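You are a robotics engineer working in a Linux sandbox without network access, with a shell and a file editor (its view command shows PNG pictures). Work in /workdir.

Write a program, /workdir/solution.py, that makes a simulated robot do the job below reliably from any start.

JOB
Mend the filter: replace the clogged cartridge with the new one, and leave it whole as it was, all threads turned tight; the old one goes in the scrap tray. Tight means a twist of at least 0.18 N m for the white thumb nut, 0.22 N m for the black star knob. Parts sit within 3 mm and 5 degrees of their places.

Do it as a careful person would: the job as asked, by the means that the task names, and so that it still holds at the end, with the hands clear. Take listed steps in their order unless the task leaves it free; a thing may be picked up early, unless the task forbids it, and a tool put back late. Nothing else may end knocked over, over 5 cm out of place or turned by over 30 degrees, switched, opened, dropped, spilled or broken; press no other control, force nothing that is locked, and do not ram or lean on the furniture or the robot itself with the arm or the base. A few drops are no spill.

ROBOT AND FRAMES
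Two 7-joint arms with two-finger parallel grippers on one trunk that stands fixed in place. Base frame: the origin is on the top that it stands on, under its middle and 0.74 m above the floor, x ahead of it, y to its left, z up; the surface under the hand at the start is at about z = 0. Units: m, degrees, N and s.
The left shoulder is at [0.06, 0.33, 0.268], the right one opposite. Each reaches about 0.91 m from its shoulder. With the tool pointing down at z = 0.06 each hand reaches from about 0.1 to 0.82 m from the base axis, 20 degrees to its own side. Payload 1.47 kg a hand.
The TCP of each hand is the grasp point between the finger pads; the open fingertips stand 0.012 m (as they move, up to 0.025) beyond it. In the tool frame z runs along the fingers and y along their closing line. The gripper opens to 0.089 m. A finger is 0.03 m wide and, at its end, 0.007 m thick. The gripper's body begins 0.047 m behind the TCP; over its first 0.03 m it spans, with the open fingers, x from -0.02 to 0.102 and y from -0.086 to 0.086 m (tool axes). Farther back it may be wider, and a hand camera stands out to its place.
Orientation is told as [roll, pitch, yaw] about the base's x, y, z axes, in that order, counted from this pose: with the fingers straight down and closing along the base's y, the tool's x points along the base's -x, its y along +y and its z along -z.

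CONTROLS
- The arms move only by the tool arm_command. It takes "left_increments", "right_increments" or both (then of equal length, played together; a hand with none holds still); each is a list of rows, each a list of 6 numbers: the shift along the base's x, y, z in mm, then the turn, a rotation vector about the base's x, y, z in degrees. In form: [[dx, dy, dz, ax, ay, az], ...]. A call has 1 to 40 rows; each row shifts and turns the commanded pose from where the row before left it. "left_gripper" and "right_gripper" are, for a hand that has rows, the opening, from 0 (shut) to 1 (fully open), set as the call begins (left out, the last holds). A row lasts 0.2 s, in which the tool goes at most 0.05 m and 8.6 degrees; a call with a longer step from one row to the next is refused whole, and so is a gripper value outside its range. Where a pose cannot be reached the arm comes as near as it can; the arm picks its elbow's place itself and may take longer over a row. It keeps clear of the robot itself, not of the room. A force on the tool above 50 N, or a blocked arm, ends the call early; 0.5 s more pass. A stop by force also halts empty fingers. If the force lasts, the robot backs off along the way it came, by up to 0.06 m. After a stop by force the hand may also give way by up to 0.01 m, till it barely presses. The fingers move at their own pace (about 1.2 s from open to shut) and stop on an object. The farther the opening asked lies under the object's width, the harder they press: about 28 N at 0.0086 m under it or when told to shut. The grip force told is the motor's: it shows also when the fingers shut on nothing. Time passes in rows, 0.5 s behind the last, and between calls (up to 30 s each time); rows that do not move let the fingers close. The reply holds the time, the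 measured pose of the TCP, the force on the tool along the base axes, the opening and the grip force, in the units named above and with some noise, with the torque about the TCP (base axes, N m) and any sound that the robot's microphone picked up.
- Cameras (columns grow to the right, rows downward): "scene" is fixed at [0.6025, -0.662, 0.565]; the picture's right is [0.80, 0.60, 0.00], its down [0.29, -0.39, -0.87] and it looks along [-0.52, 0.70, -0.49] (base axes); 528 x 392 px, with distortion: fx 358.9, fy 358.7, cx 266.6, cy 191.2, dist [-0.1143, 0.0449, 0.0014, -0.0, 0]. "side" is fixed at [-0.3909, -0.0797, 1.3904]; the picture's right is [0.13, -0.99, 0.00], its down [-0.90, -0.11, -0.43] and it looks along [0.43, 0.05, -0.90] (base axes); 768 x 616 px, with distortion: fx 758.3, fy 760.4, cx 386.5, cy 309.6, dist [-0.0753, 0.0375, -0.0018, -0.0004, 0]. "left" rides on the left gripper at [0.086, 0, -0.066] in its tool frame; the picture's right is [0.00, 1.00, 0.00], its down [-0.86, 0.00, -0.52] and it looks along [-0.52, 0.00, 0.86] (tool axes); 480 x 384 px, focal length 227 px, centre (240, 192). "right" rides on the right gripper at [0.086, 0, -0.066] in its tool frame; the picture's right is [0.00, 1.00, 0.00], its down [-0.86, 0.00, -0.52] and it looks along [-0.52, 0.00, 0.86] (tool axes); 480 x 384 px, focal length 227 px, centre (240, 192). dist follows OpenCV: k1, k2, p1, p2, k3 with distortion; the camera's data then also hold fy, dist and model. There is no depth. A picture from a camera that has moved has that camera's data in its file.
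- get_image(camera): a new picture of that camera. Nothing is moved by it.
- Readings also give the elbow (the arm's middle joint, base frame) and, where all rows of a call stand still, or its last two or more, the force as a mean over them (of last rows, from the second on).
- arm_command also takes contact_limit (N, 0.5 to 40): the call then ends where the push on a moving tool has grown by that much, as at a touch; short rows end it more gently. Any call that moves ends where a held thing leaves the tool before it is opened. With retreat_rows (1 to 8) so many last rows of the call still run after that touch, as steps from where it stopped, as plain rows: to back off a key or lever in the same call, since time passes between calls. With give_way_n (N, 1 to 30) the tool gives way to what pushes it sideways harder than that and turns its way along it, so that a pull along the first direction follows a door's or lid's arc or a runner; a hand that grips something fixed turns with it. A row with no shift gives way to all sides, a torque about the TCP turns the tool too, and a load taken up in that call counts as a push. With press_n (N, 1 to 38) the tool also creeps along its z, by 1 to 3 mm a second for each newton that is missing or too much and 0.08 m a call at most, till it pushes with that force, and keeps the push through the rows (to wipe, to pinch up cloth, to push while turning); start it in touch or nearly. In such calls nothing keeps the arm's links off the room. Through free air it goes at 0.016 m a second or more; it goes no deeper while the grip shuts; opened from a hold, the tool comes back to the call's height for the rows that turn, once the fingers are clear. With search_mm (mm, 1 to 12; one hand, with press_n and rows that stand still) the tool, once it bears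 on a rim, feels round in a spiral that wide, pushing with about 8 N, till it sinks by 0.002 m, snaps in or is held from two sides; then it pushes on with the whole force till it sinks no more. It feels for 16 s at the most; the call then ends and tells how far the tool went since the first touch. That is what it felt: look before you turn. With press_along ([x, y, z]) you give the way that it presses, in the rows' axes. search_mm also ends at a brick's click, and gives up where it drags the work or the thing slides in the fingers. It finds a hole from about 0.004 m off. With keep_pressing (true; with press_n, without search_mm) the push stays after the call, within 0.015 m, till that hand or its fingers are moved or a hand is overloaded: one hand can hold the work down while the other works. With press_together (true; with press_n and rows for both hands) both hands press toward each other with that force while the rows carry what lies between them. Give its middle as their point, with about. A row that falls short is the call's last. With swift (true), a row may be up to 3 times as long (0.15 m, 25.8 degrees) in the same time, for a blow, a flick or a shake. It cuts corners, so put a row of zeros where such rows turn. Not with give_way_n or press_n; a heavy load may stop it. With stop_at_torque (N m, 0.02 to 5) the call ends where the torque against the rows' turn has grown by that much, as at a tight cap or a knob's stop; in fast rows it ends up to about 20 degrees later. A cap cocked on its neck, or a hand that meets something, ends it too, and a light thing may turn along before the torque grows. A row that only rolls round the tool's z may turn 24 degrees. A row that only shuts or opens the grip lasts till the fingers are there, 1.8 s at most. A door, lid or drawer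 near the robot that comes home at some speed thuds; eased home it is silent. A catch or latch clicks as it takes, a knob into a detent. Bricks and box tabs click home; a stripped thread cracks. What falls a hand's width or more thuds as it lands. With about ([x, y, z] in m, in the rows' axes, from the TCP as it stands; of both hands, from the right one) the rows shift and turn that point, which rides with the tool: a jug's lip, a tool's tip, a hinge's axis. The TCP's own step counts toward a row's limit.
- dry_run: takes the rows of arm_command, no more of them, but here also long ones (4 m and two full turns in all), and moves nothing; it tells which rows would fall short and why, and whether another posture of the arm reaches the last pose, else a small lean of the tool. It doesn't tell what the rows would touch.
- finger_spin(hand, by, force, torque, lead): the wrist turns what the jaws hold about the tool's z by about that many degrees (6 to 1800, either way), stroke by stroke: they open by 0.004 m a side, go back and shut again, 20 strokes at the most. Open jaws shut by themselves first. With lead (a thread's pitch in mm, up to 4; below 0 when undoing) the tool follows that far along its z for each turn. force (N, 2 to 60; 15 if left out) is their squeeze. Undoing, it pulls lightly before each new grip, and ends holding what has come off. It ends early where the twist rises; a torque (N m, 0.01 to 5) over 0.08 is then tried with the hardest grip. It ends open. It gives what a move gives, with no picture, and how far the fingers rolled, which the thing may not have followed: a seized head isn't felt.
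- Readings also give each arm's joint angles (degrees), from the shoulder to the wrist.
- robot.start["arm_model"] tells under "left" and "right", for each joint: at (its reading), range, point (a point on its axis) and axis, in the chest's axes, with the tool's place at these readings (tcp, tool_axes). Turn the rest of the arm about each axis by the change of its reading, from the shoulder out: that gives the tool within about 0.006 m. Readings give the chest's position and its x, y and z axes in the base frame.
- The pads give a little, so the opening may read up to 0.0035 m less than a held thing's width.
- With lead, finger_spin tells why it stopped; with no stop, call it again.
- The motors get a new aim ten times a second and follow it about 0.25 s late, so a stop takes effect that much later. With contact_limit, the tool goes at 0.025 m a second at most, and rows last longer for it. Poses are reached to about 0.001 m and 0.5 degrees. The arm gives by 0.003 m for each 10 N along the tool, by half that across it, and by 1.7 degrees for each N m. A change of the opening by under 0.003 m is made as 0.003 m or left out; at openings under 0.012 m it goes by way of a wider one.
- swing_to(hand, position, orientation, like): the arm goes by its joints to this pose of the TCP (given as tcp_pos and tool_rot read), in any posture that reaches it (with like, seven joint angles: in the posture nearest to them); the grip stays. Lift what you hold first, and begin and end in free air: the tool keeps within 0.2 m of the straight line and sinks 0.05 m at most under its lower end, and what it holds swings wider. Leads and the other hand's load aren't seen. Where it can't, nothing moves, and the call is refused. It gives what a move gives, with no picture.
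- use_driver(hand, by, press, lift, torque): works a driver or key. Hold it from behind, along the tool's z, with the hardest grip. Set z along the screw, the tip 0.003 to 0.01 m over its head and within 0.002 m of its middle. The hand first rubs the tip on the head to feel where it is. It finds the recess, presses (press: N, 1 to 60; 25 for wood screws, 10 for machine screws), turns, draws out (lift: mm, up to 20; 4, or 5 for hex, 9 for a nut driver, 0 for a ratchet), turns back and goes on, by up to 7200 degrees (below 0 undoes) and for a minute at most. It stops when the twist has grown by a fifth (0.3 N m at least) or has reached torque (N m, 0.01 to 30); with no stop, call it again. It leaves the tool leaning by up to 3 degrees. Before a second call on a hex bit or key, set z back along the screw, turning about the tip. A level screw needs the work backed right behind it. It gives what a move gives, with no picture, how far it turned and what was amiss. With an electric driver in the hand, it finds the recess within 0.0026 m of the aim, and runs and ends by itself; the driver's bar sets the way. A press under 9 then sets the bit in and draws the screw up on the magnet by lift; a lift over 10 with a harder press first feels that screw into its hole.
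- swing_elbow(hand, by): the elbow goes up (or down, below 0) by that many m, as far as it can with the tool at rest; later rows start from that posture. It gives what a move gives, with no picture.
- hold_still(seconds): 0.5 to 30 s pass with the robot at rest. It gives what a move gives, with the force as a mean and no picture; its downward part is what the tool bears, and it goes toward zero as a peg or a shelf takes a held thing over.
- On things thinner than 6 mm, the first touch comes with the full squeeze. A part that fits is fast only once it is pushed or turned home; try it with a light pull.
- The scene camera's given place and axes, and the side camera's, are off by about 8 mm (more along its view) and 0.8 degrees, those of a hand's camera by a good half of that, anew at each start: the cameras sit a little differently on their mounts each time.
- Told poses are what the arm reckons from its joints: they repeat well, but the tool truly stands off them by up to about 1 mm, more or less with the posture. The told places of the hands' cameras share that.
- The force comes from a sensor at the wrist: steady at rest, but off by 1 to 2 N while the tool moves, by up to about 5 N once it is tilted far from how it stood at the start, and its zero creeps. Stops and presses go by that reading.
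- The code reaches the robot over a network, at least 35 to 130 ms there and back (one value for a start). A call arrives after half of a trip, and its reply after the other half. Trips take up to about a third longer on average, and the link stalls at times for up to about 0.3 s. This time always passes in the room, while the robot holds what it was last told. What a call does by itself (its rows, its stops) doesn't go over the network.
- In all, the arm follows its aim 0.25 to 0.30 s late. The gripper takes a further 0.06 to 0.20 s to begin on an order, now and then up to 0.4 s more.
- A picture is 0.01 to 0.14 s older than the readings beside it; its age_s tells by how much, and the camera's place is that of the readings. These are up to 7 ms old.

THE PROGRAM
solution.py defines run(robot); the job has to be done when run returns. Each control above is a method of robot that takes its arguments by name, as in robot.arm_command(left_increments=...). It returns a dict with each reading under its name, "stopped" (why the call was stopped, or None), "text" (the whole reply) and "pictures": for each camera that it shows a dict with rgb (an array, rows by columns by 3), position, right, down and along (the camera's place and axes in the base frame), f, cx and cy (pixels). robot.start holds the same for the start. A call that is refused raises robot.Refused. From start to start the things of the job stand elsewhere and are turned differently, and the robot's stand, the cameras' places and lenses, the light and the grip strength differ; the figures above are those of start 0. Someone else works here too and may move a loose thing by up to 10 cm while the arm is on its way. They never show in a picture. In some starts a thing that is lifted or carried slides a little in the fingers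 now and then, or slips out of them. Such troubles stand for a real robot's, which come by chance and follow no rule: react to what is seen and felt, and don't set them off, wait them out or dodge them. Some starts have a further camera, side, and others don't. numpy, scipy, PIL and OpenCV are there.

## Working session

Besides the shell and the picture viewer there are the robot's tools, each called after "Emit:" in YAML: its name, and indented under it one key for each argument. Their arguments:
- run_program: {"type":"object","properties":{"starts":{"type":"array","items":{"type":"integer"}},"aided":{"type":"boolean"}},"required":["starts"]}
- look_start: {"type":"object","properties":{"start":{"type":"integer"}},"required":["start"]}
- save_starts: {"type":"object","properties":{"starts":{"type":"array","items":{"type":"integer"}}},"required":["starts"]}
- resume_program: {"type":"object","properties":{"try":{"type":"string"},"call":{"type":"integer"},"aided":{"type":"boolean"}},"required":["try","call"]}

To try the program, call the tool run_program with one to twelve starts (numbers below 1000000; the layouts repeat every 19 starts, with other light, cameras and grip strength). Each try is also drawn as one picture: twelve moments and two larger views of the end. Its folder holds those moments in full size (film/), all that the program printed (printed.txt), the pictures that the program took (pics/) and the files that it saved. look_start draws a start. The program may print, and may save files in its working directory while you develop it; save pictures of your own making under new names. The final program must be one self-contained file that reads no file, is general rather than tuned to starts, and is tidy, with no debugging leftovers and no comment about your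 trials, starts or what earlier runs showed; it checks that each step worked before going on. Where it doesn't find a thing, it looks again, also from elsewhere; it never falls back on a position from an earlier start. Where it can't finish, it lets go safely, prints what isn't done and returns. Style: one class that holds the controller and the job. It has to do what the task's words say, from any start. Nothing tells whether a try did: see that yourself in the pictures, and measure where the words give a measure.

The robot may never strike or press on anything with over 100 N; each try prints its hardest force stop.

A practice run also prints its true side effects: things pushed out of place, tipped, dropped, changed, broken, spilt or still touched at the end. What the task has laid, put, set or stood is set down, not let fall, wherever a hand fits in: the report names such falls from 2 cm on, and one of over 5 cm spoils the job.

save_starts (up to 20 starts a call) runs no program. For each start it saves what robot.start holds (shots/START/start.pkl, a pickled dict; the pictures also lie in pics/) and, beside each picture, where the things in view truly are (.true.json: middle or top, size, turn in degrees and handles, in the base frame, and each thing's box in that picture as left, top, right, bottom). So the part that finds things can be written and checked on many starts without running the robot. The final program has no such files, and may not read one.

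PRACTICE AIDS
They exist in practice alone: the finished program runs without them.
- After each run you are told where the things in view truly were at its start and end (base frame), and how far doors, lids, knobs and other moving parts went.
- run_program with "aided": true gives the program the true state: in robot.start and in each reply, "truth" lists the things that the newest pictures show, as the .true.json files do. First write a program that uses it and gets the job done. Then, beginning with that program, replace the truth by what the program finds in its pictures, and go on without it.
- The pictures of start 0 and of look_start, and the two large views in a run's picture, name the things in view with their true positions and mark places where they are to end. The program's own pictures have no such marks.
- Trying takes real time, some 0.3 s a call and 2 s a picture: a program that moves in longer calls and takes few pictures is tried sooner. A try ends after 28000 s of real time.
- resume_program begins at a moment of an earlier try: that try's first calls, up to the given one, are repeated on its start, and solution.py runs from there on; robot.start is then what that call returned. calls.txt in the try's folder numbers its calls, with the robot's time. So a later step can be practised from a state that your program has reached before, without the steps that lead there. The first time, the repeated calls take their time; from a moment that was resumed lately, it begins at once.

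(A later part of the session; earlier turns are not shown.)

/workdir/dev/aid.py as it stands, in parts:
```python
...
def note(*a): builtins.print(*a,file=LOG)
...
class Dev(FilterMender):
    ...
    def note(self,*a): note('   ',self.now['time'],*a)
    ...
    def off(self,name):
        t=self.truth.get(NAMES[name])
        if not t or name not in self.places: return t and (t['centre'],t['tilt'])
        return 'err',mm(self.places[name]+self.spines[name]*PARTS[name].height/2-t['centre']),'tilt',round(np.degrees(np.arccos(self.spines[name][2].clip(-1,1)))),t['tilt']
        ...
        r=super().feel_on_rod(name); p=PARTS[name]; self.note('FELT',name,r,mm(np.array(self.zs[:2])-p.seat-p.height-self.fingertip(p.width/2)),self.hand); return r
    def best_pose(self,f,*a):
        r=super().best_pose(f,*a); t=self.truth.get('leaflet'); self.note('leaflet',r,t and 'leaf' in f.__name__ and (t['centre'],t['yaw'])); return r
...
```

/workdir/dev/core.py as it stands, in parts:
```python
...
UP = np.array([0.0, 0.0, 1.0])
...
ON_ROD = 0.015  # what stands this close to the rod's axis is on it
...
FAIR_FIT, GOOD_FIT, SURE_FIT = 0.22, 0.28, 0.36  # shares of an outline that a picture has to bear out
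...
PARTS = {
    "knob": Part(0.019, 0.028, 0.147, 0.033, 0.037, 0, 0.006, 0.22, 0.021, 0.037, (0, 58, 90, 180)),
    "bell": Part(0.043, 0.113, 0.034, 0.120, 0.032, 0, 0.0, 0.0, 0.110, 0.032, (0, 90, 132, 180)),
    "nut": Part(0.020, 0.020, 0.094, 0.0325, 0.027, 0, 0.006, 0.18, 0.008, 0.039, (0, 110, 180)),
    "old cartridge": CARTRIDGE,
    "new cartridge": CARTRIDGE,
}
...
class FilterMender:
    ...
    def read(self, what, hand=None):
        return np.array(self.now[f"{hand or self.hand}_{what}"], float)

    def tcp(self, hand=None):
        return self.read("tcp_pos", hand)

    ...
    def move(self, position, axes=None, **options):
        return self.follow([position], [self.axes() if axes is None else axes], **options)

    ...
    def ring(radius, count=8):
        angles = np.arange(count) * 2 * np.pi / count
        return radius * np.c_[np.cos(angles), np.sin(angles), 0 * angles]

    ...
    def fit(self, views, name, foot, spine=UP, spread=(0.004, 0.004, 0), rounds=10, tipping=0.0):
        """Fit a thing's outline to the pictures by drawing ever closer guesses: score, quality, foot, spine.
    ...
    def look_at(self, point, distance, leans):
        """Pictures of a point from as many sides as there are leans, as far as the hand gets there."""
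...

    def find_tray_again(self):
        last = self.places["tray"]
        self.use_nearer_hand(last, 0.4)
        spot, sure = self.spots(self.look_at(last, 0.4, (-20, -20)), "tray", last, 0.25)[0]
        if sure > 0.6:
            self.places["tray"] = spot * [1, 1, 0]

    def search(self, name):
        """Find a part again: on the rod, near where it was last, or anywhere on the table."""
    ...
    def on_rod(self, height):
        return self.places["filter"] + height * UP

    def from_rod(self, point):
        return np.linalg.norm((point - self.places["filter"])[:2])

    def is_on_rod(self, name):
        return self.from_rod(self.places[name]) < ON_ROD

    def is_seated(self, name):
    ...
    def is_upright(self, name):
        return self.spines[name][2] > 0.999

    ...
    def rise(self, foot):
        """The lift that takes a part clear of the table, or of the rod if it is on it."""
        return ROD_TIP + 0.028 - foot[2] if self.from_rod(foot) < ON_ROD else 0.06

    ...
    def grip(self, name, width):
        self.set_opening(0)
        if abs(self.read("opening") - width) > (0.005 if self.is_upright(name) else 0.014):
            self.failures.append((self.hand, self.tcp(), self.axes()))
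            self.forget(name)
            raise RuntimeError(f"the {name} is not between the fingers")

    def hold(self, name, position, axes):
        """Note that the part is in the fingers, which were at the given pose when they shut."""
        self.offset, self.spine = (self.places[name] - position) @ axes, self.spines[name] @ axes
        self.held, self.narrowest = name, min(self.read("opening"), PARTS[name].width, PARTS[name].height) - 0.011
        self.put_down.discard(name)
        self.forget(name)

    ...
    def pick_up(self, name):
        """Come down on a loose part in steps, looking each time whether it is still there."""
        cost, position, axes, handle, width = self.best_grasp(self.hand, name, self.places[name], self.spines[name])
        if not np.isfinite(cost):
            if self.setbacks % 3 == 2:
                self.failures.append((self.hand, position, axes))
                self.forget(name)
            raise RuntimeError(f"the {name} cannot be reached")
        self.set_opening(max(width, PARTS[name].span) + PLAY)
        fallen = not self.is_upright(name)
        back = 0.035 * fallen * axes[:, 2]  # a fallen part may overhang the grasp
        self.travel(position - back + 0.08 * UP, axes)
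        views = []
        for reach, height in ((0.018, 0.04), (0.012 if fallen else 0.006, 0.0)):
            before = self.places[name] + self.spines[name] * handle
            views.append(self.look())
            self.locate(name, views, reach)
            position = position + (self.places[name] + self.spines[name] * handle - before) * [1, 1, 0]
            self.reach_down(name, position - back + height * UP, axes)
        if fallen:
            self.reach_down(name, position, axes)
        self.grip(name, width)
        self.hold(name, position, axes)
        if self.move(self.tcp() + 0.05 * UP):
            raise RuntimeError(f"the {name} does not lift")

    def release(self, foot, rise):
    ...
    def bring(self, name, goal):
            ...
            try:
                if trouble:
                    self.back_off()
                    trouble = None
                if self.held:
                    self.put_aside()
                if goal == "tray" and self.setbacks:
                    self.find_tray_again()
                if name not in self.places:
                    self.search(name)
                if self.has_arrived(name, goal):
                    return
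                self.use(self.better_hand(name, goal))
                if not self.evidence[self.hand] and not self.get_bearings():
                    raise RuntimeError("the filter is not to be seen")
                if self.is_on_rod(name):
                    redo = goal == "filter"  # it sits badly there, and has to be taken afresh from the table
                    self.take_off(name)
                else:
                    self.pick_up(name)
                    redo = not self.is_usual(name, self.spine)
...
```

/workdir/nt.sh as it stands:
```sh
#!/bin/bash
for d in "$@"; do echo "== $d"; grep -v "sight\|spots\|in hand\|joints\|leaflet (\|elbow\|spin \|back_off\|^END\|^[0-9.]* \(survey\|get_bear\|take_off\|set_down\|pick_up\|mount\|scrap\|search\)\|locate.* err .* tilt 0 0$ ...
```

Emit:
run_program:
  starts: [8,1,2,5,6,11,13,17,10,12,14,16]
  aided: true

```text
start 8: the program ran to its end; ended at 1227 s after 309 calls; force stops 0; side effects: none; picture: runs/054_start8/film.png
truly, at the start (base frame, m): cartridge middle [0.265, -0.12, 0.03], turned -121.0 degrees; clear filter bell middle [0.22, 0.02, 0.091], turned -90.0 degrees; white thumb nut middle [0.22, 0.02, 0.104], turned -90.0 degrees; black star knob middle [0.22, 0.02, 0.161], turned -90.0 degrees; clogged cartridge middle [0.22, 0.02, 0.064], turned -90.0 degrees; filter scrap top [0.24, 0.355, 0.004], turned -90.0 degrees; leaflet middle [0.493, -0.199, 0.133], turned -104.0 degrees; scrap tray middle [0.24, 0.355, 0.015], turned -90.0 degrees
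truly, at the end (base frame, m): cartridge middle [0.22, 0.019, 0.064], turned -119.0 degrees; clear filter bell middle [0.221, 0.02, 0.091], turned -91.0 degrees; white thumb nut middle [0.22, 0.02, 0.104], turned 73.0 degrees; black star knob middle [0.22, 0.02, 0.161], turned 70.0 degrees; clogged cartridge middle [0.244, 0.357, 0.034], turned -50.0 degrees; filter scrap top [0.24, 0.355, 0.004], turned -90.0 degrees

start 1: the program ran to its end; ended at 1247 s after 323 calls; force stops 0; side effects: none; picture: runs/054_start1/film.png
truly, at the start (base frame, m): cartridge middle [0.256, -0.177, 0.03], turned 70.0 degrees; clear filter bell middle [0.22, -0.03, 0.091], turned -90.0 degrees; white thumb nut middle [0.22, -0.03, 0.104], turned -90.0 degrees; black star knob middle [0.22, -0.03, 0.161], turned -90.0 degrees; clogged cartridge middle [0.22, -0.03, 0.064], turned -90.0 degrees; filter scrap top [0.24, 0.305, 0.004], turned -90.0 degrees; leaflet middle [0.481, -0.262, 0.133], turned -86.0 degrees; scrap tray middle [0.24, 0.305, 0.015], turned -90.0 degrees
truly, at the end (base frame, m): cartridge middle [0.22, -0.03, 0.064], turned 48.0 degrees; clear filter bell middle [0.219, -0.03, 0.091], turned -89.0 degrees; white thumb nut middle [0.22, -0.03, 0.104], turned 79.0 degrees; black star knob middle [0.22, -0.03, 0.161], turned -21.0 degrees; clogged cartridge middle [0.246, 0.304, 0.034], turned -70.0 degrees; filter scrap top [0.24, 0.305, 0.004], turned -90.0 degrees

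start 2: the program ran to its end; ended at 1348 s after 357 calls; force stops 0; side effects: none; picture: runs/054_start2/film.png
truly, at the start (base frame, m): cartridge middle [0.238, -0.319, 0.03], turned 156.0 degrees; clear filter bell middle [0.22, -0.03, 0.091], turned -90.0 degrees; white thumb nut middle [0.22, -0.03, 0.104], turned -90.0 degrees; black star knob middle [0.22, -0.03, 0.161], turned -90.0 degrees; clogged cartridge middle [0.22, -0.03, 0.064], turned -90.0 degrees; filter scrap top [0.24, 0.305, 0.004], turned -90.0 degrees; leaflet middle [0.47, -0.115, 0.133], turned -94.0 degrees; scrap tray middle [0.24, 0.305, 0.015], turned -90.0 degrees
truly, at the end (base frame, m): cartridge middle [0.22, -0.03, 0.064], turned 68.0 degrees; clear filter bell middle [0.221, -0.03, 0.091], turned -142.0 degrees; white thumb nut middle [0.22, -0.03, 0.104], turned 73.0 degrees; black star knob middle [0.22, -0.03, 0.161], turned 55.0 degrees; clogged cartridge middle [0.242, 0.306, 0.034], turned -20.0 degrees; filter scrap top [0.24, 0.305, 0.004], turned -90.0 degrees

start 5: the program ran to its end; ended at 1433 s after 401 calls; force stops 0; side effects: none; picture: runs/054_start5/film.png
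truly, at the start (base frame, m): cartridge middle [0.215, -0.269, 0.03], turned -119.0 degrees; clear filter bell middle [0.22, -0.03, 0.091], turned -90.0 degrees; white thumb nut middle [0.22, -0.03, 0.104], turned -90.0 degrees; black star knob middle [0.22, -0.03, 0.161], turned -90.0 degrees; clogged cartridge middle [0.22, -0.03, 0.064], turned -90.0 degrees; filter scrap top [0.24, 0.305, 0.004], turned -90.0 degrees; leaflet middle [0.479, -0.108, 0.133], turned -94.0 degrees; scrap tray middle [0.24, 0.305, 0.015], turned -90.0 degrees
truly, at the end (base frame, m): cartridge middle [0.22, -0.03, 0.064], turned 155.0 degrees; clear filter bell middle [0.219, -0.03, 0.091], turned -146.0 degrees; white thumb nut middle [0.22, -0.03, 0.104], turned -101.0 degrees; black star knob middle [0.22, -0.03, 0.161], turned 59.0 degrees; clogged cartridge middle [0.243, 0.31, 0.034], turned -19.0 degrees; filter scrap top [0.24, 0.305, 0.004], turned -90.0 degrees

start 6: the program ran to its end; ended at 1382 s after 388 calls; force stops 0; side effects: none; picture: runs/054_start6/film.png
truly, at the start (base frame, m): cartridge middle [0.255, -0.208, 0.03], turned -50.0 degrees; clear filter bell middle [0.22, -0.03, 0.091], turned -90.0 degrees; white thumb nut middle [0.22, -0.03, 0.104], turned -90.0 degrees; black star knob middle [0.22, -0.03, 0.161], turned -90.0 degrees; clogged cartridge middle [0.22, -0.03, 0.064], turned -90.0 degrees; filter scrap top [0.24, 0.305, 0.004], turned -90.0 degrees; leaflet middle [0.464, -0.34, 0.133], turned -82.0 degrees; scrap tray middle [0.24, 0.305, 0.015], turned -90.0 degrees
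truly, at the end (base frame, m): cartridge middle [0.22, -0.03, 0.064], turned -177.0 degrees; clear filter bell middle [0.219, -0.031, 0.091], turned -96.0 degrees; white thumb nut middle [0.22, -0.03, 0.104], turned 75.0 degrees; black star knob middle [0.22, -0.03, 0.161], turned 57.0 degrees; clogged cartridge middle [0.241, 0.303, 0.034], turned -51.0 degrees; filter scrap top [0.24, 0.305, 0.004], turned -90.0 degrees

start 11: the program ran to its end; ended at 1346 s after 349 calls; force stops 0; side effects: none; picture: runs/054_start11/film.png
truly, at the start (base frame, m): cartridge middle [0.271, -0.145, 0.03], turned -101.0 degrees; clear filter bell middle [0.22, -0.03, 0.091], turned -90.0 degrees; white thumb nut middle [0.22, -0.03, 0.104], turned -90.0 degrees; black star knob middle [0.22, -0.03, 0.161], turned -90.0 degrees; clogged cartridge middle [0.22, -0.03, 0.064], turned -90.0 degrees; filter scrap top [0.24, 0.305, 0.004], turned -90.0 degrees; leaflet middle [0.504, -0.178, 0.133], turned -103.0 degrees; scrap tray middle [0.24, 0.305, 0.015], turned -90.0 degrees
truly, at the end (base frame, m): cartridge middle [0.22, -0.03, 0.064], turned -120.0 degrees; clear filter bell middle [0.22, -0.031, 0.091], turned -90.0 degrees; white thumb nut middle [0.22, -0.03, 0.104], turned 72.0 degrees; black star knob middle [0.22, -0.03, 0.161], turned 56.0 degrees; clogged cartridge middle [0.243, 0.31, 0.034], turned -81.0 degrees; filter scrap top [0.24, 0.305, 0.004], turned -90.0 degrees

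start 13: the program ran to its end; ended at 1219 s after 314 calls; force stops 0; side effects: none; picture: runs/054_start13/film.png
truly, at the start (base frame, m): cartridge middle [0.358, -0.32, 0.03], turned -16.0 degrees; clear filter bell middle [0.247, -0.078, 0.091], turned -45.0 degrees; white thumb nut middle [0.247, -0.078, 0.104], turned -45.0 degrees; black star knob middle [0.247, -0.078, 0.161], turned -45.0 degrees; clogged cartridge middle [0.247, -0.078, 0.064], turned -45.0 degrees; filter scrap top [0.025, 0.173, 0.004], turned -45.0 degrees; leaflet middle [0.565, -0.059, 0.133], turned -61.0 degrees
truly, at the end (base frame, m): cartridge middle [0.248, -0.078, 0.064], turned -126.0 degrees; clear filter bell middle [0.248, -0.078, 0.091], turned -15.0 degrees; white thumb nut middle [0.247, -0.078, 0.104], turned 105.0 degrees; black star knob middle [0.247, -0.078, 0.161], turned -65.0 degrees; clogged cartridge middle [0.024, 0.177, 0.034], turned -45.0 degrees; filter scrap top [0.025, 0.173, 0.004], turned -45.0 degrees

start 17: the program ran to its end; ended at 1322 s after 339 calls; force stops 0; side effects: none; picture: runs/054_start17/film.png
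truly, at the start (base frame, m): cartridge middle [0.138, -0.198, 0.03], turned -174.0 degrees; clear filter bell middle [0.22, 0.02, 0.091], turned -90.0 degrees; white thumb nut middle [0.22, 0.02, 0.104], turned -90.0 degrees; black star knob middle [0.22, 0.02, 0.161], turned -90.0 degrees; clogged cartridge middle [0.22, 0.02, 0.064], turned -90.0 degrees; filter scrap top [0.24, 0.355, 0.004], turned -90.0 degrees; leaflet middle [0.436, -0.232, 0.133], turned -103.0 degrees; scrap tray middle [0.24, 0.355, 0.015], turned -90.0 degrees
truly, at the end (base frame, m): cartridge middle [0.221, 0.02, 0.064], turned -156.0 degrees; clear filter bell middle [0.22, 0.02, 0.091], turned -42.0 degrees; white thumb nut middle [0.22, 0.02, 0.104], turned -158.0 degrees; black star knob middle [0.22, 0.02, 0.161], turned -110.0 degrees; clogged cartridge middle [0.243, 0.351, 0.034], turned -20.0 degrees; filter scrap top [0.24, 0.355, 0.004], turned -90.0 degrees

start 10: the program ran to its end; ended at 1354 s after 361 calls; force stops 0; side effects: none; picture: runs/054_start10/film.png
truly, at the start (base frame, m): cartridge middle [0.328, -0.203, 0.03], turned 8.0 degrees; clear filter bell middle [0.247, -0.078, 0.091], turned -45.0 degrees; white thumb nut middle [0.247, -0.078, 0.104], turned -45.0 degrees; black star knob middle [0.247, -0.078, 0.161], turned -45.0 degrees; clogged cartridge middle [0.247, -0.078, 0.064], turned -45.0 degrees; filter scrap top [0.025, 0.173, 0.004], turned -45.0 degrees; leaflet middle [0.481, -0.04, 0.133], turned -54.0 degrees
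truly, at the end (base frame, m): cartridge middle [0.248, -0.078, 0.064], turned -58.0 degrees; clear filter bell middle [0.247, -0.077, 0.091], turned -45.0 degrees; white thumb nut middle [0.247, -0.078, 0.104], turned 83.0 degrees; black star knob middle [0.247, -0.078, 0.161], turned 90.0 degrees; clogged cartridge middle [0.028, 0.171, 0.034], turned -95.0 degrees; filter scrap top [0.025, 0.173, 0.004], turned -45.0 degrees

start 12: the program ran to its end; ended at 1338 s after 338 calls; force stops 0; side effects: none; picture: runs/054_start12/film.png
truly, at the start (base frame, m): cartridge middle [0.282, -0.193, 0.03], turned -70.0 degrees; clear filter bell middle [0.22, -0.03, 0.091], turned -90.0 degrees; white thumb nut middle [0.22, -0.03, 0.104], turned -90.0 degrees; black star knob middle [0.22, -0.03, 0.161], turned -90.0 degrees; clogged cartridge middle [0.22, -0.03, 0.064], turned -90.0 degrees; filter scrap top [0.24, 0.305, 0.004], turned -90.0 degrees; leaflet middle [0.459, -0.321, 0.133], turned -97.0 degrees
truly, at the end (base frame, m): cartridge middle [0.22, -0.03, 0.064], turned 172.0 degrees; clear filter bell middle [0.22, -0.031, 0.091], turned -86.0 degrees; white thumb nut middle [0.22, -0.03, 0.104], turned -73.0 degrees; black star knob middle [0.22, -0.03, 0.161], turned 37.0 degrees; clogged cartridge middle [0.248, 0.305, 0.034], turned -60.0 degrees; filter scrap top [0.24, 0.305, 0.004], turned -90.0 degrees

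start 14: the program ran to its end; ended at 1313 s after 348 calls; force stops 0; side effects: none; picture: runs/054_start14/film.png
truly, at the start (base frame, m): cartridge middle [0.142, -0.152, 0.03], turned 112.0 degrees; clear filter bell middle [0.22, -0.03, 0.091], turned -90.0 degrees; white thumb nut middle [0.22, -0.03, 0.104], turned -90.0 degrees; black star knob middle [0.22, -0.03, 0.161], turned -90.0 degrees; clogged cartridge middle [0.22, -0.03, 0.064], turned -90.0 degrees; filter scrap top [0.24, 0.305, 0.004], turned -90.0 degrees; leaflet middle [0.488, -0.201, 0.133], turned -90.0 degrees; scrap tray middle [0.24, 0.305, 0.015], turned -90.0 degrees
truly, at the end (base frame, m): cartridge middle [0.22, -0.031, 0.064], turned 60.0 degrees; clear filter bell middle [0.221, -0.03, 0.091], turned -85.0 degrees; white thumb nut middle [0.22, -0.03, 0.104], turned 75.0 degrees; black star knob middle [0.22, -0.03, 0.161], turned 56.0 degrees; clogged cartridge middle [0.245, 0.303, 0.034], turned -70.0 degrees; filter scrap top [0.24, 0.305, 0.004], turned -90.0 degrees

start 16: the program ran to its end; ended at 1475 s after 434 calls; force stops 0; side effects: none; picture: runs/054_start16/film.png
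truly, at the start (base frame, m): cartridge middle [0.371, -0.173, 0.03], turned 163.0 degrees; clear filter bell middle [0.247, -0.078, 0.091], turned -45.0 degrees; white thumb nut middle [0.247, -0.078, 0.104], turned -45.0 degrees; black star knob middle [0.247, -0.078, 0.161], turned -45.0 degrees; clogged cartridge middle [0.247, -0.078, 0.064], turned -45.0 degrees; filter scrap top [0.025, 0.173, 0.004], turned -45.0 degrees; leaflet middle [0.468, 0.04, 0.133], turned -46.0 degrees
truly, at the end (base frame, m): cartridge middle [0.248, -0.078, 0.064], turned 93.0 degrees; clear filter bell middle [0.248, -0.078, 0.091], turned -52.0 degrees; white thumb nut middle [0.247, -0.078, 0.104], turned -133.0 degrees; black star knob middle [0.247, -0.078, 0.161], turned -121.0 degrees; clogged cartridge middle [0.028, 0.174, 0.034], turned -34.0 degrees; filter scrap top [0.025, 0.173, 0.004], turned -45.0 degrees
```

```bash
cd /workdir; for d in runs/054_*; do echo "$(basename $d): $(grep -h 'FELT\|TROUBLE' $d/notes.txt | sed 's/ *[0-9.]* FELT //; s/ \+/ /g; s/ left\| right//; s/new cartridge/cart/g; s/ True//' | tr '\n' ';' | cut -c1-420)"; done
```

```text
054_start1: cart [0.4 0.4];nut [0.4 0.4];bell [0.5 0.5];TROUBLE pick_up the knob is not where it should be;knob [0.6 0.6];
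054_start10: cart [0.6 0.6];nut [0.2 0.2];bell [0.3 0.3];TROUBLE mount the knob does not go on;knob [0.3 0.4];
054_start11: cart [-0.4 -0.4];nut [-0.5 -0.4];bell [6.6 6.6];TROUBLE mount the bell is not on its seat;bell [-0.4 -0.5];knob [-0.3 -0.3];
054_start12: cart [0.2 0.2];nut [0.1 0.1];bell [0.2 0.2];TROUBLE mount the knob does not go on;knob [0.1 0.1];
054_start13: cart [0.3 0.3];nut [-0.7 -0.7];bell [-0.4 -0.4];knob [-0.5 -0.5];
054_start14: cart [0.3 0.3];nut [0.2 0.2];bell [7.2 7.2];TROUBLE mount the bell is not on its seat;bell [0.5 0.5];knob [0.5 0.5];
054_start16: cart [1.2 1.2];nut [0.9 0.9];bell [7.3 7.3];TROUBLE mount the bell is not on its seat;bell [0.5 0.5];TROUBLE pick_up the knob is not where it should be;TROUBLE mount the knob does not go on;knob [1.1 1.1];
054_start17: cart [0.6 0.6];nut [0.5 0.5];TROUBLE pick_up the bell is not where it should be;bell [0.6 0.6];knob [0.6 0.6];
054_start2: cart [0.8 0.8];nut [0.4 0.4];bell [7.7 7.7];TROUBLE mount the bell is not on its seat;bell [0.9 0.8];knob [0.7 0.7];
054_start5: cart [0.2 0.2];nut [-0.1 -0.2];bell [7.1 7.2];TROUBLE mount the bell is not on its seat;bell [0.1 0.1];TROUBLE mount the knob does not go on;knob [0.2 0.2];
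054_start6: cart [0.7 0.7];nut [0.3 0.3];bell [7.6 7.6];TROUBLE mount the bell is not on its seat;bell [0.6 0.6];TROUBLE mount the knob does not go on;knob [0.8 0.8];
054_start8: cart [1. 1.];nut [0.9 0.9];bell [0.8 0.7];knob [1. 1.];
```

```bash
cd /workdir && cp dev/core.py dev/core_i.py; cat dev/drop.py mk.sh; grep -h "^DROP" runs/0[34]*_start*/solution.py | sort | uniq -c
```

```text
def dropping(self,position,axes):
    if not hasattr(self,'drng'):
        self.drng=np.random.default_rng(int(abs(self.robot.start['left_tcp_pos'][0])*1e5)+SEED); self.done=set()
    name=self.held
    key=(name,'off' if name and self.goal!='filter' else 'on')
    if name in DROP and key not in self.done and key[1] in PHASES and self.is_usual(self.held,self.spine):
        self.done.add(key); r=self.drng
        route=self.plan(np.asarray(position),axes)
        route=np.concatenate([np.linspace(a,b,int(np.abs(b-a).max()/6)+2)[1:] for a,b in zip(route,route[1:])])
        P,A=self.forward(self.hand,route)[:2]
        ok=[i for i in range(len(P)) if self.from_rod(P[i])>NEAR] or [len(P)-1]
        k=r.choice(ok); self.follow(P[:k+1],A[:k+1])
        tilt=r.uniform(*TILT)
        if tilt>1:
            best=None
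            for b in r.uniform(0,360,12):
                rv=np.array([np.cos(np.radians(b)),np.sin(np.radians(b)),0])*tilt
                a=Rotation.from_rotvec(rv,degrees=True).as_matrix()@self.axes()
                c=self.rate(self.hand,self.tcp()[None],a[None],0.06)[0]
                if best is None or c<best[0]: best=c,a
            if np.isfinite(best[0]): self.move(self.tcp(),best[1])
        self.held=None; self.last_seen[name]=self.tcp()*[1,1,0]
        self.set_opening(0.08); self.rows([STILL]*5); self.note('FORCED DROP',name,self.tcp(),round(tilt))
        raise RuntimeError('forced drop')
    _travel(self,position,axes)
_travel=Dev.travel; Dev.travel=dropping
_bring=Dev.bring
def bringing(self,name,goal):
    self.goal=goal; note(self.now['time'],'BRING',name,goal); _bring(self,name,goal)
    if (name,goal)==globals().get('STOP'): raise LookupError('TEST OVER')
Dev.bring=bringing; Dev.goal=None
#!/bin/bash
# mk.sh            -> logging build;  mk.sh "DROP=[..];PHASES=[..];TILT=(a,b);NEAR=..;SEED=.." -> forced drops
cd /workdir
if [ -z "$1" ]; then cat dev/core.py dev/aid.py > solution.py; else (cat dev/core.py dev/aid.py; echo "$1"; cat dev/drop.py) > solution.py; fi
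python3 -c "import ast;ast.parse(open('solution.py').read())"
     12 DROP=['bell'];PHASES=['off'];TILT=(12,35);NEAR=0.12;SEED=5;STOP=('bell','table')
      8 DROP=['knob','bell','nut','old cartridge','new cartridge'];PHASES=['off','on'];TILT=(0,25);NEAR=0.08;SEED=3
      6 DROP=['knob','bell','nut','old cartridge','new cartridge'];PHASES=['off','on'];TILT=(15,50);NEAR=0.12;SEED=0
      4 DROP=['knob','bell','nut','old cartridge','new cartridge'];PHASES=['off','on'];TILT=(25,60);NEAR=0.12;SEED=0
```

```bash
cd /workdir && sed -i 's/if self.from_rod(P\[i\])>NEAR\]/if globals().get("FAR",9)>self.from_rod(P[i])>NEAR]/' dev/drop.py && ./mk.sh "DROP=['knob','bell','nut','new cartridge'];PHASES=['on'];TILT=(0,6);NEAR=-1;FAR=0.05;SEED=7"
```

```text
(no output)
```

Emit:
run_program:
  starts: [0,4,7,9,15,18]
  aided: true

```text
start 0: the program ran to its end; ended at 1376 s after 450 calls; force stops 1, the hardest at 50 N; side effects: none; picture: runs/055_start0/film.png
truly, at the start (base frame, m): cartridge middle [0.094, -0.097, 0.03], turned -177.0 degrees; clear filter bell middle [0.22, -0.03, 0.091], turned -90.0 degrees; white thumb nut middle [0.22, -0.03, 0.104], turned -90.0 degrees; black star knob middle [0.22, -0.03, 0.161], turned -90.0 degrees; clogged cartridge middle [0.22, -0.03, 0.064], turned -90.0 degrees; filter scrap top [0.24, 0.305, 0.004], turned -90.0 degrees; leaflet middle [0.468, -0.165, 0.133], turned -90.0 degrees
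truly, at the end (base frame, m): cartridge middle [0.22, -0.031, 0.064], turned 127.0 degrees; clear filter bell middle [0.227, -0.05, 0.12], turned -107.0 degrees; white thumb nut middle [0.22, -0.03, 0.104], turned -27.0 degrees; black star knob middle [0.269, -0.23, 0.014], turned 65.0 degrees; clogged cartridge middle [0.246, 0.309, 0.034], turned -31.0 degrees; filter scrap top [0.24, 0.305, 0.004], turned -90.0 degrees
Stopped: the bell could not be brought to the filter: something keeps the fingers from the bell. Not done: bell to the filter, knob to the filter

start 4: the program ran to its end; ended at 1591 s after 495 calls; force stops 0; side effects: none; picture: runs/055_start4/film.png
truly, at the start (base frame, m): cartridge middle [0.248, 0.069, 0.03], turned 3.0 degrees; clear filter bell middle [0.177, -0.064, 0.091], turned 135.0 degrees; white thumb nut middle [0.177, -0.064, 0.104], turned 135.0 degrees; black star knob middle [0.177, -0.064, 0.161], turned 135.0 degrees; clogged cartridge middle [0.177, -0.064, 0.064], turned 135.0 degrees; filter scrap top [0.4, -0.315, 0.004], turned 135.0 degrees; scrap tray middle [0.4, -0.315, 0.015], turned 135.0 degrees
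truly, at the end (base frame, m): cartridge middle [0.176, -0.064, 0.064], turned -164.0 degrees; clear filter bell middle [0.177, -0.064, 0.091], turned 129.0 degrees; white thumb nut middle [0.177, -0.064, 0.104], turned -172.0 degrees; black star knob middle [0.177, -0.064, 0.161], turned 87.0 degrees; clogged cartridge middle [0.401, -0.312, 0.034], turned -126.0 degrees; filter scrap top [0.4, -0.315, 0.004], turned 135.0 degrees

start 7: the program ran to its end; ended at 1860 s after 640 calls; force stops 0; side effects: none; picture: runs/055_start7/film.png
truly, at the start (base frame, m): cartridge middle [0.193, -0.249, 0.03], turned -59.0 degrees; clear filter bell middle [0.22, -0.03, 0.091], turned -90.0 degrees; white thumb nut middle [0.22, -0.03, 0.104], turned -90.0 degrees; black star knob middle [0.22, -0.03, 0.161], turned -90.0 degrees; clogged cartridge middle [0.22, -0.03, 0.064], turned -90.0 degrees; filter scrap top [0.24, 0.305, 0.004], turned -90.0 degrees; leaflet middle [0.481, -0.198, 0.133], turned -96.0 degrees
truly, at the end (base frame, m): cartridge middle [0.22, -0.03, 0.064], turned -55.0 degrees; clear filter bell middle [0.22, -0.029, 0.091], turned -48.0 degrees; white thumb nut middle [0.22, -0.03, 0.104], turned 108.0 degrees; black star knob middle [0.22, -0.03, 0.161], turned 88.0 degrees; clogged cartridge middle [0.245, 0.301, 0.034], turned -29.0 degrees; filter scrap top [0.24, 0.306, 0.004], turned -90.0 degrees

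start 9: the program ran to its end; ended at 1479 s after 471 calls; force stops 0; side effects: none; picture: runs/055_start9/film.png
truly, at the start (base frame, m): cartridge middle [0.336, -0.159, 0.03], turned 90.0 degrees; clear filter bell middle [0.247, -0.078, 0.091], turned -45.0 degrees; white thumb nut middle [0.247, -0.078, 0.104], turned -45.0 degrees; black star knob middle [0.247, -0.078, 0.161], turned -45.0 degrees; clogged cartridge middle [0.247, -0.078, 0.064], turned -45.0 degrees; filter scrap top [0.025, 0.173, 0.004], turned -45.0 degrees; leaflet middle [0.489, 0.025, 0.133], turned -37.0 degrees
truly, at the end (base frame, m): cartridge middle [0.248, -0.078, 0.064], turned 37.0 degrees; clear filter bell middle [0.24, -0.058, 0.119], turned -36.0 degrees; white thumb nut middle [0.247, -0.078, 0.104], turned 38.0 degrees; black star knob middle [0.322, -0.303, 0.014], turned -46.0 degrees; clogged cartridge middle [0.022, 0.169, 0.034], turned -116.0 degrees; filter scrap top [0.025, 0.173, 0.004], turned -45.0 degrees
Stopped: the bell could not be brought to the filter: something keeps the fingers from the bell. Not done: bell to the filter, knob to the filter

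start 15: the program ran to its end; ended at 1577 s after 518 calls; force stops 0; side effects: none; picture: runs/055_start15/film.png
truly, at the start (base frame, m): cartridge middle [0.285, -0.182, 0.03], turned -16.0 degrees; clear filter bell middle [0.22, -0.03, 0.091], turned -90.0 degrees; white thumb nut middle [0.22, -0.03, 0.104], turned -90.0 degrees; black star knob middle [0.22, -0.03, 0.161], turned -90.0 degrees; clogged cartridge middle [0.22, -0.03, 0.064], turned -90.0 degrees; filter scrap top [0.24, 0.305, 0.004], turned -90.0 degrees; leaflet middle [0.445, -0.264, 0.133], turned -94.0 degrees; scrap tray middle [0.24, 0.305, 0.015], turned -90.0 degrees
truly, at the end (base frame, m): cartridge middle [0.22, -0.031, 0.064], turned -155.0 degrees; clear filter bell middle [0.22, -0.031, 0.091], turned -81.0 degrees; white thumb nut middle [0.22, -0.03, 0.104], turned 54.0 degrees; black star knob middle [0.22, -0.03, 0.161], turned -29.0 degrees; clogged cartridge middle [0.243, 0.304, 0.034], turned -70.0 degrees; filter scrap top [0.24, 0.305, 0.004], turned -90.0 degrees

start 18: the program ran to its end; ended at 1836 s after 722 calls; force stops 0; side effects: filter cartridge on the floor; picture: runs/055_start18/film.png
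truly, at the start (base frame, m): cartridge middle [0.137, -0.179, 0.03], turned 76.0 degrees; clear filter bell middle [0.22, -0.03, 0.091], turned -90.0 degrees; white thumb nut middle [0.22, -0.03, 0.104], turned -90.0 degrees; black star knob middle [0.22, -0.03, 0.161], turned -90.0 degrees; clogged cartridge middle [0.22, -0.03, 0.064], turned -90.0 degrees; filter scrap top [0.24, 0.305, 0.004], turned -90.0 degrees; leaflet middle [0.426, -0.335, 0.133], turned -91.0 degrees
truly, at the end (base frame, m): cartridge middle [1.115, 0.283, -0.71], turned -51.0 degrees; clear filter bell middle [0.471, -0.005, 0.057], turned -50.0 degrees; white thumb nut middle [0.27, 0.12, 0.01], turned 95.0 degrees; black star knob middle [0.37, 0.095, 0.014], turned 124.0 degrees; clogged cartridge middle [0.246, 0.3, 0.034], turned -25.0 degrees; filter scrap top [0.24, 0.305, 0.004], turned -90.0 degrees
Stopped: the new cartridge is nowhere to be seen. Not done: new cartridge to the filter, nut to the filter, bell to the filter, knob to the filter
```

```bash
cd /workdir && W=175 ./nt.sh runs/055_start0 runs/055_start9 runs/055_start7 | grep -v "STOPPED stopped in row 3\|PROOF\|LONG PLAN\|BRING\|SEARCHED" | sed 's/ \+/ /g' | cut -c1-150 | awk '!(/keeps the fingers/ && c++>3)' | head -110
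```

```text
== runs/055_start0
 524.3 SLID before nut [ 1. 0.1 -3.9] 0
 535.5 SLID after nut [ 0.8 0.5 -3.3] 0
 609.7 HEARD thud
 611.3 FORCED DROP new cartridge [ 0.2219 -0.0335 0.2384] 3
TROUBLE mount forced drop
 624.4 FELT new cartridge True [0.5 0.5] left
 624.4 FOUND new cartridge [ 0.2202 -0.0297 0.034 ] [0. 0. 1.] err [126.2 67.3 34. ] tilt 0 0
 704.1 FELT new cartridge True [0.5 0.5] left
 731.2 HEARD thud
 732.8 FORCED DROP nut [ 0.2308 -0.0106 0.2191] 5
TROUBLE mount forced drop
 742.6 FELT nut False [-4.8 -5.1] left
 767.2 examine nut [0.2498 0.092 0.012 ] 0.51 [0.2492 0.0949 0.0005] [0. 0. 1.] tilt 0 [[0.249, 0.095, 0.01], 0]
 767.2 FOUND nut [0.2492 0.0949 0.0005] [0. 0. 1.] err [ 0.2 -0.1 0.5] tilt 0 0
 1006.4 FELT nut True [0.2 0.2] left
 1016.8 MOVED clear filter bell [0.396, 0.17, 0.057] [0.331, 0.122, 0.057] 0 tcp [0.3968 0.1703 0.16 ]
 1016.8 locate bell [0.04] [0.331, 0.122, 0.057] 0
TROUBLE pick_up the bell is not where it should be
 1033.9 examine bell [0.3293 0.1223 0.103 ] 0.47 [ 0.3313 0.1224 -0.0001] [0. 0. 1.] tilt 0 [[0.331, 0.122, 0.057], 0]
 1033.9 FOUND bell [ 0.3313 0.1224 -0.0001] [0. 0. 1.] err [ 0.3 0.4 -0.6] tilt 0 0
 1070.1 HEARD thud
 1071.7 FORCED DROP bell [ 0.221 -0.0304 0.3075] 4
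TROUBLE mount forced drop
 1082.9 FELT bell True [33.5 33.1] left
 1082.9 FOUND bell [ 0.2202 -0.0297 0.0671] [0. 0. 1.] err [-110.8 -151.7 66.6] tilt 0 0
TROUBLE take_off the bell is not between the fingers
 1109.2 FELT bell True [17. 16.9] left
 1109.2 FOUND bell [ 0.2202 -0.0297 0.0509] [0. 0. 1.] err [-110.8 -151.7 50.4] tilt 0 0
TROUBLE take_off something keeps the fingers from the bell
 1150.0 FELT bell True [17. 17.] right
 1150.0 FOUND bell [ 0.2214 -0.0302 0.051 ] [0. 0. 1.] err [ -2.6 15.8 -13.5] tilt 0 26
TROUBLE take_off something keeps the fingers from the bell
 1173.9 FELT bell True [16.7 16.6] right
 1173.9 FOUND bell [ 0.2214 -0.0302 0.0506] [0. 0. 1.] err [ -2.6 15.8 -13.9] tilt 0 26
TROUBLE take_off something keeps the fingers from the bell
 1205.8 FELT bell True [17. 17.] left
 1205.8 FOUND bell [ 0.2202 -0.0297 0.051 ] [0. 0. 1.] err [ -3.8 16.3 -13.5] tilt 0 26
TROUBLE take_off something keeps the fingers from the bell
 1229.7 FELT bell True [17.1 17.1] left
 1229.7 FOUND bell [ 0.2202 -0.0297 0.0511] [0. 0. 1.] err [ -3.8 16.3 -13.4] tilt 0 26
 1263.3 FELT bell True [16.6 16.6] right
 1263.3 FOUND bell [ 0.2214 -0.0302 0.0506] [0. 0. 1.] err [ -2.6 15.8 -13.9] tilt 0 26
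 1289.3 FELT bell True [17. 17.] right
 1289.3 FOUND bell [ 0.2214 -0.0302 0.051 ] [0. 0. 1.] err [ -2.6 15.8 -13.5] tilt 0 26
 1327.7 FELT bell True [17.1 17. ] left
 1327.7 FOUND bell [ 0.2202 -0.0297 0.051 ] [0. 0. 1.] err [ -3.8 16.3 -13.5] tilt 0 26
 1352.2 FELT bell True [16.9 17. ] left
 1352.2 FOUND bell [ 0.2202 -0.0297 0.051 ] [0. 0. 1.] err [ -3.8 16.3 -13.5] tilt 0 26
== runs/055_start9
 692.5 FORCED DROP new cartridge [ 0.2494 -0.0815 0.2383] 4
TROUBLE mount forced drop
 705.9 FELT new cartridge True [0.5 0.5] left
 705.9 FOUND new cartridge [ 0.2473 -0.0777 0.034 ] [0. 0. 1.] err [-88.7 81.3 34. ] tilt 0 0
 795.5 FELT new cartridge True [0.2 0.2] left
 827.4 HEARD thud
 829.0 FORCED DROP nut [ 0.247 -0.0771 0.2202] 0
TROUBLE mount forced drop
 838.9 FELT nut True [5.6 5.5] right
 838.9 FOUND nut [ 0.2467 -0.0775 0.0995] [0. 0. 1.] err [-225.3 175.5 99.5] tilt 0 0
 1149.6 FELT nut True [0.2 0.2] right
 1178.7 HEARD thud
 1180.3 FORCED DROP bell [ 0.2484 -0.0663 0.3071] 2
TROUBLE mount forced drop
 1191.5 FELT bell True [34.8 34.8] right
 1191.5 FOUND bell [ 0.2467 -0.0774 0.0688] [0. 0. 1.] err [ 24.7 -248.4 68.3] tilt 0 0
 1211.3 FELT bell True [34.7 34.7] right
 1211.3 FOUND bell [ 0.2467 -0.0774 0.0687] [0. 0. 1.] err [ 24.7 -248.4 68.2] tilt 0 0
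 1226.6 arm_command STOPPED stopped in row 1 (left hand): the held thing left the tool; the commanded pose is now the measured one [ 0.2475 -0.0779 0.
TROUBLE take_off the bell is not between the fingers
 1243.4 FELT bell True [24.2 16.6] left
 1243.4 FOUND bell [ 0.2473 -0.0778 0.0506] [0. 0. 1.] err [ 25.3 -248.8 50.1] tilt 0 0
 1266.2 FELT bell True [16.6 16.7] left
 1266.2 FOUND bell [ 0.2473 -0.0778 0.0507] [0. 0. 1.] err [ 25.3 -248.8 50.2] tilt 0 0
 1296.7 FELT bell True [16.9 16.9] right
 1296.7 FOUND bell [ 0.2467 -0.0774 0.0509] [0. 0. 1.] err [ 24.7 -248.4 50.4] tilt 0 0
 1322.3 FELT bell True [16.5 16.5] right
 1322.3 FOUND bell [ 0.2467 -0.0774 0.0505] [0. 0. 1.] err [ 24.7 -248.4 50. ] tilt 0 0
 1352.5 FELT bell True [16.9 16.9] left
 1352.5 FOUND bell [ 0.2473 -0.0778 0.0509] [0. 0. 1.] err [ 25.3 -248.8 50.4] tilt 0 0
 1380.5 FELT bell True [16.6 16.7] left
 1380.5 FOUND bell [ 0.2473 -0.0778 0.0507] [0. 0. 1.] err [ 25.3 -248.8 50.2] tilt 0 0
 1411.9 FELT bell True [17.1 17.1] right
 1411.9 FOUND bell [ 0.2467 -0.0774 0.0511] [0. 0. 1.] err [ 24.7 -248.4 50.6] tilt 0 0
 1436.5 FELT bell True [17. 17.] right
 1436.5 FOUND bell [ 0.2467 -0.0774 0.051 ] [0. 0. 1.] err [ 24.7 -248.4 50.5] tilt 0 0
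 1466.6 FELT bell True [16.7 16.9] left
 1466.6 FOUND bell [ 0.2473 -0.0778 0.0509] [0. 0. 1.] err [ 25.3 -248.8 50.4] tilt 0 0
== runs/055_start7
 637.7 FORCED DROP new cartridge [ 0.2054 -0.076 0.2254] 1
TROUBLE mount forced drop
 650.9 FELT new cartridge False [-4.8 -4.4] left
 671.7 examine new cartridge [ 0.167 -0.2674 0.03 ] 0.38 [ 0.1579 -0.3027 0.0267] [0.17 0.98 0. ] tilt 90 [[0.164, -0.273, 0.027], 90]
 671.7 FOUND new cartridge [ 0.1579 -0.3027 0.0267] [0.1742 0.9847 0. ] err [-0.8 -0.1 -0.3] tilt 90 90
 713.1 locate new cartridge [0.46] err [-0.8 -1.9 -0.3] tilt 90 90
 718.3 locate new cartridge [0.42, 0.44] err [-0.6 -1.5 -0.3] tilt 90 90
 788.1 examine new cartridge [ 0.2066 -0.2215 0.03 ] 0.42 [ 0.1867 -0.2013 0.0281] [ 0.62 -0.78 0. ] tilt 90 [[0.206, -0.224, 0.028], 90]
 788.1 FOUND new cartridge [ 0.1867 -0.2013 0.0281] [ 0.6226 -0.7825 0. ] err [-0.6 -0.8 0.1] tilt 90 90
 810.0 locate new cartridge [0.43] err [-0.3 0.5 0.1] tilt 90 90
 815.3 locate new cartridge [0.44, 0.43] err [-0.1 1.1 0.1] tilt 90 90
 868.7 examine new cartridge [ 0.2417 -0.2317 0.03 ] 0.4 [ 0.2441 -0.2315 -0.0001] [0. 0. 1.] tilt 0 [[0.245, -0.231, 0.03], 180]
 868.7 FOUND new cartridge [ 0.2441 -0.2315 -0.0001] [0. 0. 1.] err [-0.9 -0.5 -0.1] tilt 0 180
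 885.0 locate new cartridge [0.39] err [ 0.9 -1.4 -0.1] tilt 0 180
 887.7 locate new cartridge [0.39, 0.4] err [ 1. -1.3 -0.1] tilt 0 180
 896.9 SLID before new cartridge [-0.6 0.2 0.3] 180
 903.6 SLID after new cartridge [-0.3 -0.3 -0.1] 180
 928.8 FELT new cartridge True [0.5 0.5] right
 951.7 FORCED DROP nut [ 0.2198 -0.0302 0.2197] 4
TROUBLE mount forced drop
 961.5 FELT nut True [5.9 5.8] right
```

```bash
cd /workdir && python3 - <<'EOF'
s=open('dev/core.py').read()
def rep(a,b,n=1):
    global s
    assert s.count(a)==n,(s.count(a),a)
    s=s.replace(a,b)
rep('''    def find_tray_again(self):''','''    def examine_perch(self):
        """A bell whose hole has missed the rod leans on the rod's tip: see which way."""
        views = self.look_at(self.on_rod(0.15), 0.24, (0, 20, 20))
        spines = Rotation.from_rotvec(np.vstack([self.ring(0.15, 6), self.ring(0.4, 12)])).apply(UP)
        fits = [self.fit(views, "bell", self.on_rod(0.068), spine, [0.006] * 3, 6, 0.1) for spine in spines]
        fits = [self.fit(views, "bell", foot, spine, [0.003] * 3, 14, 0.08)
                for _, _, foot, spine in sorted(fits, key=lambda fit: -fit[0])[:4]]
        _, quality, foot, spine = max(fits, key=lambda fit: fit[0])
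        if quality > FAIR_FIT:
            self.places["bell"], self.spines["bell"] = foot, spine

    def find_tray_again(self):''')
rep('''                if name not in self.places:
                    self.search(name)
''','''                if name not in self.places:
                    self.search(name)
                if name == "bell" and self.is_on_rod(name) and self.places[name][2] > PARTS[name].seat + 0.01:
                    self.examine_perch()
''')
rep('''        return self.from_rod(self.places[name]) < ON_ROD
''','''        return self.from_rod(self.places[name]) < ON_ROD and self.is_upright(name)
''')
rep('''if self.from_rod(foot) < ON_ROD else 0.06''','''if self.from_rod(foot) < 0.04 else 0.06''')
rep('''        self.grip(name, width)
        self.hold(name, position, axes)
        if self.move(self.tcp() + 0.05 * UP):
''','''        self.grip(name, width)
        rise = self.rise(self.places[name])
        self.hold(name, position, axes)
        if self.move(self.tcp() + rise * UP, contact_limit=12):
''')
open('dev/core.py','w').write(s)
s=open('dev/aid.py').read()
rep('''    def best_pose(self,f,*a):''','''    def examine_perch(self):
        super().examine_perch(); self.note('examine perch',self.qs,self.places['bell'],*(self.off('bell') or ()))
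    def best_pose(self,f,*a):''')
open('dev/aid.py','w').write(s)
EOF
./mk.sh "DROP=['bell'];PHASES=['off'];TILT=(2,8);NEAR=-1;FAR=0.022;SEED=7;STOP=('bell','table')"
```

```text
(no output)
```

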